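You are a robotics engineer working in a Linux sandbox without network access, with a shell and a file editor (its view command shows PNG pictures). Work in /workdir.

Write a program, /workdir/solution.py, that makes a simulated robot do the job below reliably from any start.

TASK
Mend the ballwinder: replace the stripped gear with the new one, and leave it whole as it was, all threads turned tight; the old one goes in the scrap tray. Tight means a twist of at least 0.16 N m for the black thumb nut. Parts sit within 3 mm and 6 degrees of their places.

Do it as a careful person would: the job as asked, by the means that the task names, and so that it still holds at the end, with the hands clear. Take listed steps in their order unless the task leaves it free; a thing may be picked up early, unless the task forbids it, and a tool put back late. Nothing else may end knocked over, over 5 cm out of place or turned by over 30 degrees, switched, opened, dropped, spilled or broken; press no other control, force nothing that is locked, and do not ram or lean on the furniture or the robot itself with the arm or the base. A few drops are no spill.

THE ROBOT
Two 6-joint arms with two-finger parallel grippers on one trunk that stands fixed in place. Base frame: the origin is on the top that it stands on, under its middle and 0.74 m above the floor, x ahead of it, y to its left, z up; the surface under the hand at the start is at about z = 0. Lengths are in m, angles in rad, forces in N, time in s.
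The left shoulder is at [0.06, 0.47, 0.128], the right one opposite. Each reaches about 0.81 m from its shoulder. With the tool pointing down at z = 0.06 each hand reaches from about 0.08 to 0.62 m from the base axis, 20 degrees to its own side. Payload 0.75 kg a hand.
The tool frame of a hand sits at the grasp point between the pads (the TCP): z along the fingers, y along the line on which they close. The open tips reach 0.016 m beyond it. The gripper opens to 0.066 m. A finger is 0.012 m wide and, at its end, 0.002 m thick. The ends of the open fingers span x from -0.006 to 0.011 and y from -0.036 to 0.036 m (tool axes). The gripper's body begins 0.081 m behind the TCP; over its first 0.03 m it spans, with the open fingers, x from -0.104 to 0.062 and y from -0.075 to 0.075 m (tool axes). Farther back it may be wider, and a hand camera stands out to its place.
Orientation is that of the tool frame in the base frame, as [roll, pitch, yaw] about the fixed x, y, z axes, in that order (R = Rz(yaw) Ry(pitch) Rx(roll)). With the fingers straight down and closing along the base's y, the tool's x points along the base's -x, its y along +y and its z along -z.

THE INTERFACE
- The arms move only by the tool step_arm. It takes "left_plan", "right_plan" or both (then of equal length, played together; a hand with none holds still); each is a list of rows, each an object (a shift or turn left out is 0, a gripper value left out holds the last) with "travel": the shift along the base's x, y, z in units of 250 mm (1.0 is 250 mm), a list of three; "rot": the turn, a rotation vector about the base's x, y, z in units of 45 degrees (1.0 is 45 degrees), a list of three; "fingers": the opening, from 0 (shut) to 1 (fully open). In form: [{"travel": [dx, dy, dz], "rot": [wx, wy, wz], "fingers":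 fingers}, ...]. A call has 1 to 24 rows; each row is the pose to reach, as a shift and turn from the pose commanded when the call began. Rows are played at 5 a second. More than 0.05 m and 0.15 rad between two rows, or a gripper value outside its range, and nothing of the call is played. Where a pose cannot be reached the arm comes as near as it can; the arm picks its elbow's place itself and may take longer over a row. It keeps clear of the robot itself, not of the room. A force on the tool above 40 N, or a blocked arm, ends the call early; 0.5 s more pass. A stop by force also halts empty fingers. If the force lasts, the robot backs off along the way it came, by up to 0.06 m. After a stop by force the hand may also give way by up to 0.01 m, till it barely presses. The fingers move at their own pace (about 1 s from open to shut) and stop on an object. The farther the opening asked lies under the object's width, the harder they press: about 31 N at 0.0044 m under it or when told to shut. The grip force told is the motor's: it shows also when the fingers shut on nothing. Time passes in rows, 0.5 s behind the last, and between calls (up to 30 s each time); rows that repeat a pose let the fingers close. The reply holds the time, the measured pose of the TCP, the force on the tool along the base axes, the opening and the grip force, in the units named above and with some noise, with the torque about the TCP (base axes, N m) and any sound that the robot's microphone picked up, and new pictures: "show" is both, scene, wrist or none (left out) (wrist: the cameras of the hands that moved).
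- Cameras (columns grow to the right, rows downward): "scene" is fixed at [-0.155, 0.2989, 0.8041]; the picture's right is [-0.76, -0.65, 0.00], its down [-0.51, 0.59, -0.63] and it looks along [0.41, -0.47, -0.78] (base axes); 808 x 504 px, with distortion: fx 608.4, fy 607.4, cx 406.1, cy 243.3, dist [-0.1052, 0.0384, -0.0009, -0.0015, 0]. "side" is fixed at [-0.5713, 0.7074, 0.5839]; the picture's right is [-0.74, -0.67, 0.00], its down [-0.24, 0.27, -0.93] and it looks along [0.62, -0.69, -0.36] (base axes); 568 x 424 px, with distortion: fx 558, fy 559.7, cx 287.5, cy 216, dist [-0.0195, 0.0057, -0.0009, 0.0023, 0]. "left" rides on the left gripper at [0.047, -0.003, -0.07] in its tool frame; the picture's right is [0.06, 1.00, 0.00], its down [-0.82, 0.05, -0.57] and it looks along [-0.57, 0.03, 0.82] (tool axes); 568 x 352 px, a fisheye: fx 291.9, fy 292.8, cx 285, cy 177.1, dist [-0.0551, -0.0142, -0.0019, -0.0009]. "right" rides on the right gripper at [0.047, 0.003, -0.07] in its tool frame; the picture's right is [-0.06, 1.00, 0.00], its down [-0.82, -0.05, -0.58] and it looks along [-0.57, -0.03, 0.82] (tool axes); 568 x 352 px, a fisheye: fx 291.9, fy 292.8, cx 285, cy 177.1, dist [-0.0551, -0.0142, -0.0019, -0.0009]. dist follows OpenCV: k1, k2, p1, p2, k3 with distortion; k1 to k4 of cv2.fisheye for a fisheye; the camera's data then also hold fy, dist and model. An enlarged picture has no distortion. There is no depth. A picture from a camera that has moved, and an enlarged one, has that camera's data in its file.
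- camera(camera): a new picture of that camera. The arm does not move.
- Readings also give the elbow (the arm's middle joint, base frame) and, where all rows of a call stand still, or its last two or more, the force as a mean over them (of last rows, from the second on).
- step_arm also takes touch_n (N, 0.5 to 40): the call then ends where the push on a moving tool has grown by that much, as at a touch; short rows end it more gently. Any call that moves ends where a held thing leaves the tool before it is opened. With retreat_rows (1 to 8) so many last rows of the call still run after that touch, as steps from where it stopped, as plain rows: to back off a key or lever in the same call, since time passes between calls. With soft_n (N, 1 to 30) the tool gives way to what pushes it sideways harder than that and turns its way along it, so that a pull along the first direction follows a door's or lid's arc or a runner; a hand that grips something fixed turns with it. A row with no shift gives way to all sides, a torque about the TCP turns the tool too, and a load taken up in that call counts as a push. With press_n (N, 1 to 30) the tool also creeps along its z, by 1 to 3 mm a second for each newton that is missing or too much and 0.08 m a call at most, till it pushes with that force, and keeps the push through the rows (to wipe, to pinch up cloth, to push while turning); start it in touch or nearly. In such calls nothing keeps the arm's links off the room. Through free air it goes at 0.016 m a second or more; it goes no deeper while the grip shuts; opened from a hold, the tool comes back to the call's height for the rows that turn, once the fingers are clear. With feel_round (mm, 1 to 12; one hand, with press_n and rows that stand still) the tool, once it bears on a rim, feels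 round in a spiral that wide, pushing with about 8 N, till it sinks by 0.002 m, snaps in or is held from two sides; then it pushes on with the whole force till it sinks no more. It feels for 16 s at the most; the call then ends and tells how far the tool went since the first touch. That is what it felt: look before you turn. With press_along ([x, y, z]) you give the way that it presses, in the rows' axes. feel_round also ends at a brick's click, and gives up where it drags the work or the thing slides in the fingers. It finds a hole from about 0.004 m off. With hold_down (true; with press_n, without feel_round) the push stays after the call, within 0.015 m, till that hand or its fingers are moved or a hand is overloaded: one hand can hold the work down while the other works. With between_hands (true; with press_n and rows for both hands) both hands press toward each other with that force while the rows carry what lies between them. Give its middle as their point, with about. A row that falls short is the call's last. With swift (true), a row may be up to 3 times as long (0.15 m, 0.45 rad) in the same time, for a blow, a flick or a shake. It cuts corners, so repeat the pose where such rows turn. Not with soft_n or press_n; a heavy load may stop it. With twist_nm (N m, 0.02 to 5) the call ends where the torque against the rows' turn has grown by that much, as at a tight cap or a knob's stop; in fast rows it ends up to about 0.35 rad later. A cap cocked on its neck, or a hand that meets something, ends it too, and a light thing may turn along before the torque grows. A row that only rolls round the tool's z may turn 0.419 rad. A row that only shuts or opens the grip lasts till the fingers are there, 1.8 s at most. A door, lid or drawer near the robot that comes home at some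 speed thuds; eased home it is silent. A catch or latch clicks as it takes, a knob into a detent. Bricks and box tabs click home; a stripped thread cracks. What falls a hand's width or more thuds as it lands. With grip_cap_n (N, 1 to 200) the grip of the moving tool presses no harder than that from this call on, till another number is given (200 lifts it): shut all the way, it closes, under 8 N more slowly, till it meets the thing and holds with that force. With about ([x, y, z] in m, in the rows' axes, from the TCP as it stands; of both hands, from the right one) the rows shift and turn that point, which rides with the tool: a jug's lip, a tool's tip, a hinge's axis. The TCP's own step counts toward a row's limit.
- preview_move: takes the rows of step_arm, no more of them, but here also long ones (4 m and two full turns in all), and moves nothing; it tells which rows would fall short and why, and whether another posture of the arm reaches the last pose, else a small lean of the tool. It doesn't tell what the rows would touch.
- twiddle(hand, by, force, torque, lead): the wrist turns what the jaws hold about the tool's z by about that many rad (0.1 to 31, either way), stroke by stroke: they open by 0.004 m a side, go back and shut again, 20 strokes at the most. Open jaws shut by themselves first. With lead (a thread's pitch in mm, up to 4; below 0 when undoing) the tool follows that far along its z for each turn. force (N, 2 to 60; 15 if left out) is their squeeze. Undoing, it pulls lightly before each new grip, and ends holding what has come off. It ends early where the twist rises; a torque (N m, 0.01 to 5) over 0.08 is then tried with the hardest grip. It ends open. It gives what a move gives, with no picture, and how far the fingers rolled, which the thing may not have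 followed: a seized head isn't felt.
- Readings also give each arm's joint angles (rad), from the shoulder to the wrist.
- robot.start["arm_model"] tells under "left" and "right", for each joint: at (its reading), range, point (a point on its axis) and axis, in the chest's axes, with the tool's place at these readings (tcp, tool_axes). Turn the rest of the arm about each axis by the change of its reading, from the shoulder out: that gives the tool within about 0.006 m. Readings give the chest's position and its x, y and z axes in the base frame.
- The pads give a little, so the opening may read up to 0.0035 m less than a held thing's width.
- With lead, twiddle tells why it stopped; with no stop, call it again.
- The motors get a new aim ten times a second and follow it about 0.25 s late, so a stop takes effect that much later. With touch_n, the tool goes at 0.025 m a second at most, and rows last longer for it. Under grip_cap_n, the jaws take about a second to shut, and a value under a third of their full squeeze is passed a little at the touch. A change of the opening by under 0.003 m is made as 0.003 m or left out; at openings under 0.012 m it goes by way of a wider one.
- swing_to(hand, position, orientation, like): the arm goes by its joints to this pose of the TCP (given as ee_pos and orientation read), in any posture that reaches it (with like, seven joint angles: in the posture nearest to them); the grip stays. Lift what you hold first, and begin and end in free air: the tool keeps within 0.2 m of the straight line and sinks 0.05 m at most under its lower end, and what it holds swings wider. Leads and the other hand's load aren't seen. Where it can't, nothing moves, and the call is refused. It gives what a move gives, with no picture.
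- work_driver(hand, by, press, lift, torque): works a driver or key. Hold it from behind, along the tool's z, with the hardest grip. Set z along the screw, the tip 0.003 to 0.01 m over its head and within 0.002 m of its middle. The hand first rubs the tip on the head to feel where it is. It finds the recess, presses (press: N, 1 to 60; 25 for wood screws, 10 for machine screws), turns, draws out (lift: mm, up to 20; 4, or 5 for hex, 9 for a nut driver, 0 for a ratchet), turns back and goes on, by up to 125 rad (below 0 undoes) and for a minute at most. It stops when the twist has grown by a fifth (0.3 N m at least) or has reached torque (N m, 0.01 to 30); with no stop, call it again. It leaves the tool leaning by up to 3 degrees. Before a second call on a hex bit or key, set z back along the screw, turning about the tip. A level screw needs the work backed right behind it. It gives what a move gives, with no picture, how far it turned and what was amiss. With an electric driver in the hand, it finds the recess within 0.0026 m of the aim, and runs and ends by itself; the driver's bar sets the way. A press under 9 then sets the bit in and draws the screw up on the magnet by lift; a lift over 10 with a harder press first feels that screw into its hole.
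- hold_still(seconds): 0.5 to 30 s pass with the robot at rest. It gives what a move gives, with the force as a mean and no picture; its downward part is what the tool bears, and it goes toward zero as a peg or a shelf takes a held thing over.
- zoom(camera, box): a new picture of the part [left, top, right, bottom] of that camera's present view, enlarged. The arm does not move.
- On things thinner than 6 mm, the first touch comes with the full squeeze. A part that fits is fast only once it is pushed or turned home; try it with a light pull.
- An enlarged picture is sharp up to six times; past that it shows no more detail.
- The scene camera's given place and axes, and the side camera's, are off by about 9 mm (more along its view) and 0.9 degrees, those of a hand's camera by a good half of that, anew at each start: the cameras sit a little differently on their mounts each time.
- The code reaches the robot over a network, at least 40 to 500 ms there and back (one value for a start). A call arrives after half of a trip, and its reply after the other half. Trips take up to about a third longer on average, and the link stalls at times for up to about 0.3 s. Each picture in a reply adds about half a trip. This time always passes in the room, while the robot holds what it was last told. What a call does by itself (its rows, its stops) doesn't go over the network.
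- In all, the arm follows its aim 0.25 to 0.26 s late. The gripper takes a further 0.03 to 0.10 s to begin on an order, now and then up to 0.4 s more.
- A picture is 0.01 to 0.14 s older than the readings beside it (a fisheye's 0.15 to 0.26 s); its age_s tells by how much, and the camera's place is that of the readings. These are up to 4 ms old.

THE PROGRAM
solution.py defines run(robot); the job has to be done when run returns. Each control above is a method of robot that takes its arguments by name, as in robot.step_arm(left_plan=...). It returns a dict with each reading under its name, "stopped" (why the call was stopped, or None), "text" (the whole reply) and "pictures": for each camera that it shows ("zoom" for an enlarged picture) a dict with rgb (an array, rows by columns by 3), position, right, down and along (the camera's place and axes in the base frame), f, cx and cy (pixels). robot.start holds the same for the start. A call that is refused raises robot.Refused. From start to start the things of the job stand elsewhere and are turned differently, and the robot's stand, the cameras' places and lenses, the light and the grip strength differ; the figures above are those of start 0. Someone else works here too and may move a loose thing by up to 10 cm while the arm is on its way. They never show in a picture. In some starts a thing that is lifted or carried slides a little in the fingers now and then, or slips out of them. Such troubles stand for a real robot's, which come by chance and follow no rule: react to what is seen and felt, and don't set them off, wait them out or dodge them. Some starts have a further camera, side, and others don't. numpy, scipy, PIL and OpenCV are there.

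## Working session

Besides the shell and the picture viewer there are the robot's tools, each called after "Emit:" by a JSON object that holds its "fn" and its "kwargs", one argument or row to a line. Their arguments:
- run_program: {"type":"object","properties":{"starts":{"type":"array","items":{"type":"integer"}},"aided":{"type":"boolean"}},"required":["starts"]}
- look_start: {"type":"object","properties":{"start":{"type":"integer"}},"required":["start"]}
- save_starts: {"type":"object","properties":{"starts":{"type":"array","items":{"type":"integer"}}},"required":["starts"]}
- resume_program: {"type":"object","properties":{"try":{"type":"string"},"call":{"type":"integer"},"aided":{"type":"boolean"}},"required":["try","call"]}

Start 0 reads:
t: 0.0
left_ee_pos: [0.3299, 0.1233, 0.2135]
left_orientation: [3.128, -0.011, 3.136]
left_force: [-0.3, 0.3, -0.9]
left_wrist_torque: [0.02, 0.03, -0.05]
left_opening: 0.066
left_finger_force: 0.1
left_joint angles: [0.909, 0.291, 0.0, 1.23, 0.0, 1.639, 0.904]
left_elbow: [0.148, 0.3571, 0.3981]
right_ee_pos: [0.334, -0.112, 0.2432]
right_orientation: [-3.129, -0.009, -3.138]
right_force: [0.3, -0.7, 0.1]
right_wrist_torque: [0.0, -0.01, 0.01]
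right_opening: 0.066
right_finger_force: 0.0
right_joint angles: [0.918, 0.349, 0.0, 1.044, 0.0, 1.765, 0.913]
right_elbow: [0.156, -0.3439, 0.3901]
chest position: [-0.0001, -0.0, 0.1278]
chest axes: [[1.0, 0.0, 0.0], [0.0, 1.0, 0.0], [0.0, 0.0, 1.0]]
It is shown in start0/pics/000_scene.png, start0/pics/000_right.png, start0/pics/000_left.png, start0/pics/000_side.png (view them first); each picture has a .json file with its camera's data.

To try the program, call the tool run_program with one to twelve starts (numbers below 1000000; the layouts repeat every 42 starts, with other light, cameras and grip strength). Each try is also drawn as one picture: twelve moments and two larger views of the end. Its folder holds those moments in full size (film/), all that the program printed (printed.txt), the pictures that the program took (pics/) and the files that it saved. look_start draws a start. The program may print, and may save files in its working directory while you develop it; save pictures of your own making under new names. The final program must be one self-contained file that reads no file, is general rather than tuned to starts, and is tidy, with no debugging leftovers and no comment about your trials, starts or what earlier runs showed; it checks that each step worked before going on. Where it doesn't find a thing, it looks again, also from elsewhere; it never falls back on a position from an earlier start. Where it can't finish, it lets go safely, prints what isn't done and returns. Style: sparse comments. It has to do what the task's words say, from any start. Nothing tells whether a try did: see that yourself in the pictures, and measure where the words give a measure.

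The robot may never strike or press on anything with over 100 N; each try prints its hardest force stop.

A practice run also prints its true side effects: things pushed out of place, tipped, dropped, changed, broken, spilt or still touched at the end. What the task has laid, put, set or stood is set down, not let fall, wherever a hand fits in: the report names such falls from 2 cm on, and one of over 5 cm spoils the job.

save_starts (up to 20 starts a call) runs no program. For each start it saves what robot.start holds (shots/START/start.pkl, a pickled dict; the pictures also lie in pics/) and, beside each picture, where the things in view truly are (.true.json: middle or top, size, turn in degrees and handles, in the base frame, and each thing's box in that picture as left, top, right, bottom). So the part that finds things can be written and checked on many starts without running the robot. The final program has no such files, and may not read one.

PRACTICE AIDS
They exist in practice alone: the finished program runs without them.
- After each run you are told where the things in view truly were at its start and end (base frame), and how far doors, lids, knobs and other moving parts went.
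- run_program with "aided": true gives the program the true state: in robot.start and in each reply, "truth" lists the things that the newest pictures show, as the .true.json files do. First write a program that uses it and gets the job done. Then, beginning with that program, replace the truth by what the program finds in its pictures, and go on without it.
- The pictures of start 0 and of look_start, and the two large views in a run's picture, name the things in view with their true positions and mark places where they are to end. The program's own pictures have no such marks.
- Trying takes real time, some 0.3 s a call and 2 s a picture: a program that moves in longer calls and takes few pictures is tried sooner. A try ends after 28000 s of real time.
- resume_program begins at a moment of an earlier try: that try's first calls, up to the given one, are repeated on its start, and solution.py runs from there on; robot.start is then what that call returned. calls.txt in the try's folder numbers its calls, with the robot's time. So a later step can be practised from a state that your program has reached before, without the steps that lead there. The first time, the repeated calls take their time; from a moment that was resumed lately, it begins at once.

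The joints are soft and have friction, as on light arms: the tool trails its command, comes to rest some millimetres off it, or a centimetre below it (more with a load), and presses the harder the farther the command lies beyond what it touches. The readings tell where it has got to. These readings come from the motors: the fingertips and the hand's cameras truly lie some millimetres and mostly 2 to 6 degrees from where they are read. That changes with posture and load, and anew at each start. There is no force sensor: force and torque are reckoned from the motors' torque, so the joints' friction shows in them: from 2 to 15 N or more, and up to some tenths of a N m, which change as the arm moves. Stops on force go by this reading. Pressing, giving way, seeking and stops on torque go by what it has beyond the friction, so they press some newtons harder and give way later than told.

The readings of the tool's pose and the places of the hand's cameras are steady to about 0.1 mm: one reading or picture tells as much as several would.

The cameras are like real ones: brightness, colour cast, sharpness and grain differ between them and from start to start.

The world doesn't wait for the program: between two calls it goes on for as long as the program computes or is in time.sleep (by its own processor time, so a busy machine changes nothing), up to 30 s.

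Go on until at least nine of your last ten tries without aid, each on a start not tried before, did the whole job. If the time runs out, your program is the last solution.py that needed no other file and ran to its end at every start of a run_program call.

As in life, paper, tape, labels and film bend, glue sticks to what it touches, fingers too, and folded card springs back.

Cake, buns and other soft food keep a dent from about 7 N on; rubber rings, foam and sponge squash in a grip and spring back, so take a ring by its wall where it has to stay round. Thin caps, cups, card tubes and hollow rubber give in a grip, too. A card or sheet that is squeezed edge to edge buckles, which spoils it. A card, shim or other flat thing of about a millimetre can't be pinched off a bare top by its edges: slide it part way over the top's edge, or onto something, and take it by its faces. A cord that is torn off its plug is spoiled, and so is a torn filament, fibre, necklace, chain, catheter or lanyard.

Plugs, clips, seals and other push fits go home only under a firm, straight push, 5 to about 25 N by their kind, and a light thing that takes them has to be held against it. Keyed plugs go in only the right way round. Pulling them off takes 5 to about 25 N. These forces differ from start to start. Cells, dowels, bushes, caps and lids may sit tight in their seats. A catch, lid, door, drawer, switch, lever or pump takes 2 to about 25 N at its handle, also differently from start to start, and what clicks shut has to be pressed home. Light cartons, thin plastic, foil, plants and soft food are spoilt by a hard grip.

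```bash
cd /workdir; ls -laR . | head -50; cat start0/pics/*.json; nproc; python3 -V; pip list 2>/dev/null
```

```text
.:
total 16
drwxr-xr-x  4 agent agent 4096 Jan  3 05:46 .
drwxr-xr-x 22 root  root  4096 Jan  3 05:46 ..
drwxr-xr-x  2 agent agent 4096 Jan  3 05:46 pics
drwxr-xr-x  3 agent agent 4096 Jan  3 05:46 start0

./pics:
total 8
drwxr-xr-x 2 agent agent 4096 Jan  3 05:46 .
drwxr-xr-x 4 agent agent 4096 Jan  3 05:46 ..

./start0:
total 12
drwxr-xr-x 3 agent agent 4096 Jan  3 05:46 .
drwxr-xr-x 4 agent agent 4096 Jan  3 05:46 ..
drwxr-xr-x 2 agent agent 4096 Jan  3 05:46 pics

./start0/pics:
total 1508
drwxr-xr-x 2 agent agent   4096 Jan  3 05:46 .
drwxr-xr-x 3 agent agent   4096 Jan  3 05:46 ..
-rw-r--r-- 1 agent agent    276 Jan  1  1970 000_left.json
-rw-r--r-- 1 agent agent 308968 Jan  1  1970 000_left.png
-rw-r--r-- 1 agent agent    277 Jan  1  1970 000_right.json
-rw-r--r-- 1 agent agent 244955 Jan  1  1970 000_right.png
-rw-r--r-- 1 agent agent    279 Jan  1  1970 000_scene.json
-rw-r--r-- 1 agent agent 621424 Jan  1  1970 000_scene.png
-rw-r--r-- 1 agent agent    279 Jan  1  1970 000_side.json
-rw-r--r-- 1 agent agent 335996 Jan  1  1970 000_side.png
{"position": [0.2842, 0.1195, 0.285], "right": [-0.0554, 0.9984, 0.0142], "down": [0.8225, 0.0376, 0.5675], "along": [0.5661, 0.0432, -0.8233], "f": 291.9, "cx": 285.0, "cy": 177.1, "fy": 292.8, "dist": [-0.0551, -0.0142, -0.0019, -0.0009], "model": "fisheye", "age_s": 0.224}{"position": [0.2873, -0.1075, 0.313], "right": [0.0551, 0.9984, -0.0126], "down": [0.8208, -0.0381, 0.57], "along": [0.5686, -0.0417, -0.8215], "f": 291.9, "cx": 285.0, "cy": 177.1, "fy": 292.8, "dist": [-0.0551, -0.0142, -0.0019, -0.0009], "model": "fisheye", "age_s": 0.244}{"position": [-0.155, 0.2989, 0.8041], "right": [-0.7584, -0.6518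, 0.0], "down": [-0.5085, 0.5918, -0.6255], "along": [0.4077, -0.4744, -0.7802], "f": 608.4, "cx": 406.1, "cy": 243.3, "fy": 607.4, "dist": [-0.1052, 0.0384, -0.0009, -0.0015, 0], "model": "radial", "age_s": 0.052}{"position": [-0.5713, 0.7074, 0.5839], "right": [-0.7428, -0.6695, 0.0], "down": [-0.2438, 0.2705, -0.9313], "along": [0.6235, -0.6918, -0.3642], "f": 558.0, "cx": 287.5, "cy": 216.0, "fy": 559.7, "dist": [-0.0195, 0.0057, -0.0009, 0.0023, 0], "model": "radial", "age_s": 0.043}2
Python 3.13.15
```

View /workdir/start0/pics/000_scene.png

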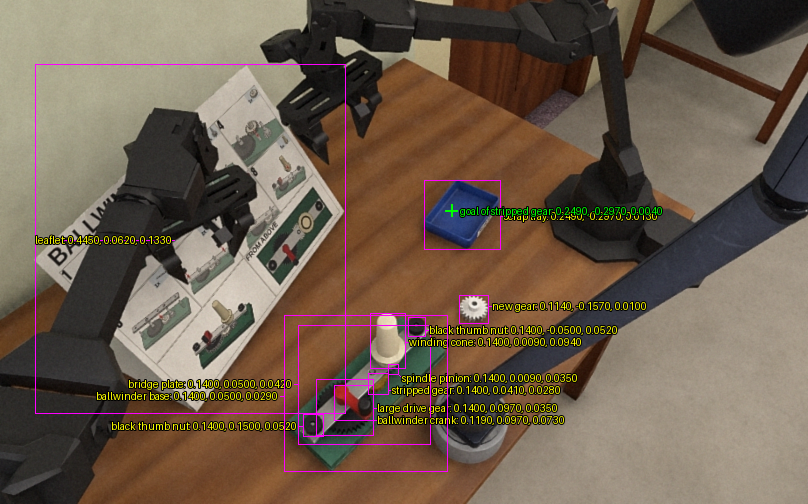

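View /workdir/start0/pics/000_right.png

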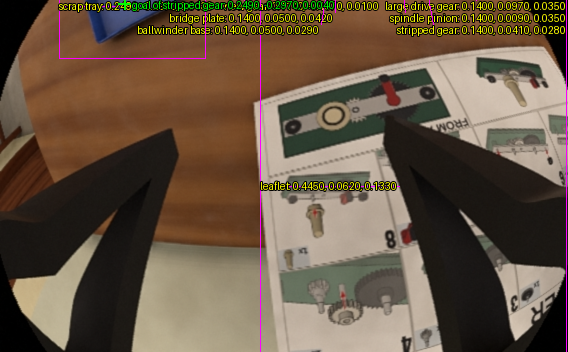

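View /workdir/start0/pics/000_left.png

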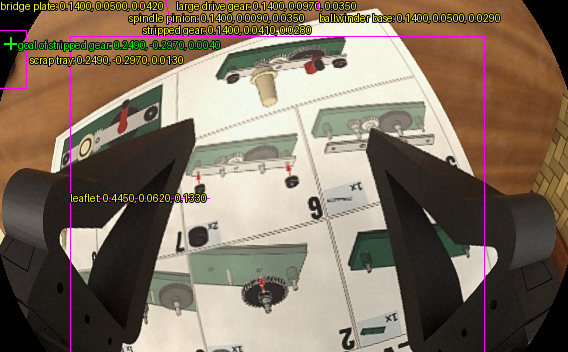

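View /workdir/start0/pics/000_side.png

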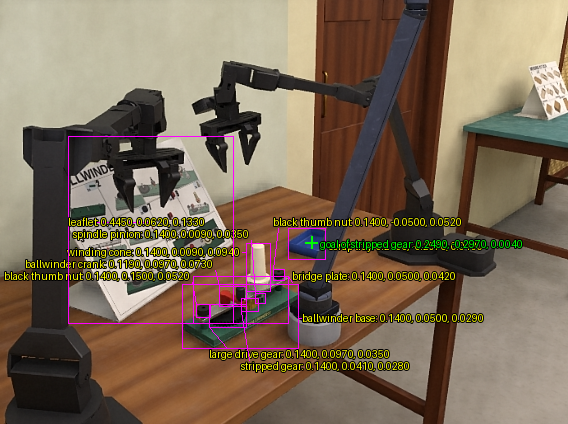

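Emit:
{"fn": "save_starts", "kwargs": {
  "starts": [0,1,2,3,4,5,6,7,8,9,10,11,12,13,14,15,16,17,18,19]
}}

```text
shots/0: start.pkl, pics/000_scene.true.json, pics/000_right.true.json, pics/000_left.true.json, pics/000_side.true.json
shots/1: start.pkl, pics/000_scene.true.json, pics/000_right.true.json, pics/000_left.true.json, pics/000_side.true.json
shots/2: start.pkl, pics/000_scene.true.json, pics/000_right.true.json, pics/000_left.true.json, pics/000_side.true.json
shots/3: start.pkl, pics/000_scene.true.json, pics/000_right.true.json, pics/000_left.true.json, pics/000_side.true.json
shots/4: start.pkl, pics/000_scene.true.json, pics/000_right.true.json, pics/000_left.true.json, pics/000_side.true.json
shots/5: start.pkl, pics/000_scene.true.json, pics/000_right.true.json, pics/000_left.true.json, pics/000_side.true.json
shots/6: start.pkl, pics/000_scene.true.json, pics/000_right.true.json, pics/000_left.true.json, pics/000_side.true.json
shots/7: start.pkl, pics/000_scene.true.json, pics/000_right.true.json, pics/000_left.true.json, pics/000_side.true.json
shots/8: start.pkl, pics/000_scene.true.json, pics/000_right.true.json, pics/000_left.true.json, pics/000_side.true.json
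shots/9: start.pkl, pics/000_scene.true.json, pics/000_right.true.json, pics/000_left.true.json, pics/000_side.true.json
shots/10: start.pkl, pics/000_scene.true.json, pics/000_right.true.json, pics/000_left.true.json, pics/000_side.true.json
shots/11: start.pkl, pics/000_scene.true.json, pics/000_right.true.json, pics/000_left.true.json, pics/000_side.true.json
shots/12: start.pkl, pics/000_scene.true.json, pics/000_right.true.json, pics/000_left.true.json, pics/000_side.true.json
shots/13: start.pkl, pics/000_scene.true.json, pics/000_right.true.json, pics/000_left.true.json, pics/000_side.true.json
shots/14: start.pkl, pics/000_scene.true.json, pics/000_right.true.json, pics/000_left.true.json, pics/000_side.true.json
shots/15: start.pkl, pics/000_scene.true.json, pics/000_right.true.json, pics/000_left.true.json, pics/000_side.true.json
shots/16: start.pkl, pics/000_scene.true.json, pics/000_right.true.json, pics/000_left.true.json, pics/000_side.true.json
shots/17: start.pkl, pics/000_scene.true.json, pics/000_right.true.json, pics/000_left.true.json, pics/000_side.true.json
shots/18: start.pkl, pics/000_scene.true.json, pics/000_right.true.json, pics/000_left.true.json, pics/000_side.true.json
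shots/19: start.pkl, pics/000_scene.true.json, pics/000_right.true.json, pics/000_left.true.json, pics/000_side.true.json
```

```bash
cd /workdir; ls -R shots | head -40; cat shots/0/pics/*scene.true.json; free -g; python3 -c "
import cv2, numpy, scipy, PIL; print(cv2.__version__, numpy.__version__, scipy.__version__, PIL.__version__)
import matplotlib"; which gcc g++ cc
```

```text
shots:
0
1
10
11
12
13
14
15
16
17
18
19
2
3
4
5
6
7
8
9

shots/0:
pics
start.pkl

shots/0/pics:
000_left.json
000_left.png
000_left.true.json
000_right.json
000_right.png
000_right.true.json
000_scene.json
000_scene.png
000_scene.true.json
000_side.json
000_side.png
000_side.true.json

{"time_s": 0.0, "things": [{"name": "large drive gear", "centre": [0.14, 0.097, 0.035], "size": [0.071, 0.071, 0.056], "yaw": -90.0, "tilt": 0, "foot_top_z": [0.007, 0.063], "box": [316, 379, 373, 435]}, {"name": "spindle pinion", "centre": [0.14, 0.009, 0.035], "size": [0.023, 0.023, 0.056], "yaw": -90.0, "tilt": 0, "foot_top_z": [0.007, 0.063], "box": [388, 364, 398, 374]}, {"name": "new gear", "centre": [0.114, -0.157, 0.01], "size": [0.039, 0.039, 0.02], "yaw": -24.0, "tilt": 0, "foot_top_z": [0.0, 0.02], "box": [459, 295, 488, 323]}, {"name": "bridge plate", "centre": [0.14, 0.05, 0.042], "size": [0.228, 0.028, 0.006], "yaw": -90.0, "tilt": 0, "foot_top_z": [0.039, 0.045], "box": [298, 325, 430, 444]}, {"name": "black thumb nut", "centre": [0.14, 0.15, 0.052], "size": [0.025, 0.025, 0.015], "yaw": -90.0, "tilt": 0, "foot_top_z": [0.045, 0.06], "box": [303, 414, 323, 436]}, {"name": "black thumb nut", "centre": [0.14, -0.05, 0.052], "size": [0.025, 0.025, 0.015], "yaw": -90.0, "tilt": 0, "foot_top_z": [0.045, 0.06], "box": [408, 317, 425, 336]}, {"name": "ballwinder crank", "centre": [0.119, 0.097, 0.073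], "size": [0.02, 0.062, 0.048], "yaw": -90.0, "tilt": 0, "foot_top_z": [0.049, 0.097], "box": [334, 385, 373, 420]}, {"name": "winding cone", "centre": [0.14, 0.009, 0.094], "size": [0.048, 0.048, 0.09], "yaw": -90.0, "tilt": 0, "foot_top_z": [0.049, 0.139], "box": [370, 313, 405, 368]}, {"name": "stripped gear", "centre": [0.14, 0.041, 0.028], "size": [0.039, 0.039, 0.02], "yaw": -90.0, "tilt": 0, "foot_top_z": [0.018, 0.038], "box": [368, 373, 388, 394]}, {"name": "scrap tray", "top": [0.249, -0.297, 0.004], "size": [0.114, 0.084], "yaw": -79.0}, {"name": "leaflet", "centre": [0.445, 0.062, 0.133], "size": [0.42, 0.193, 0.265], "yaw": -74.0, "tilt": 0, "foot_top_z": [0.0, 0.265], "box": [35, 64, 345, 413]}, {"name": "ballwinder base", "centre": [0.14, 0.05, 0.029], "size": [0.236, 0.092, 0.057], "yaw": -90.0, "tilt": 0, "foot_top_z": [0.0, 0.057], "box": [284, 315, 447, 471]}, {"name": "scrap tray", "centre": [0.249, -0.297, 0.013], "size": [0.12, 0.09, 0.025], "yaw": -79.0, "tilt": 0, "foot_top_z": [0.0, 0.025], "box": [424, 180, 500, 249]}]}               total        used        free      shared  buff/cache   available
Mem:               3           0           3           0           0           3
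Swap:              0           0           0
4.12.0 2.3.5 1.16.1 12.3.0Traceback (most recent call last):
  File "<string>", line 3, in <module>
    import matplotlib
ModuleNotFoundError: No module named 'matplotlib'
which: no gcc in (/usr/local/sbin:/usr/local/bin:/usr/sbin:/usr/bin:/sbin:/bin)
which: no g++ in (/usr/local/sbin:/usr/local/bin:/usr/sbin:/usr/bin:/sbin:/bin)
which: no cc in (/usr/local/sbin:/usr/local/bin:/usr/sbin:/usr/bin:/sbin:/bin)
```

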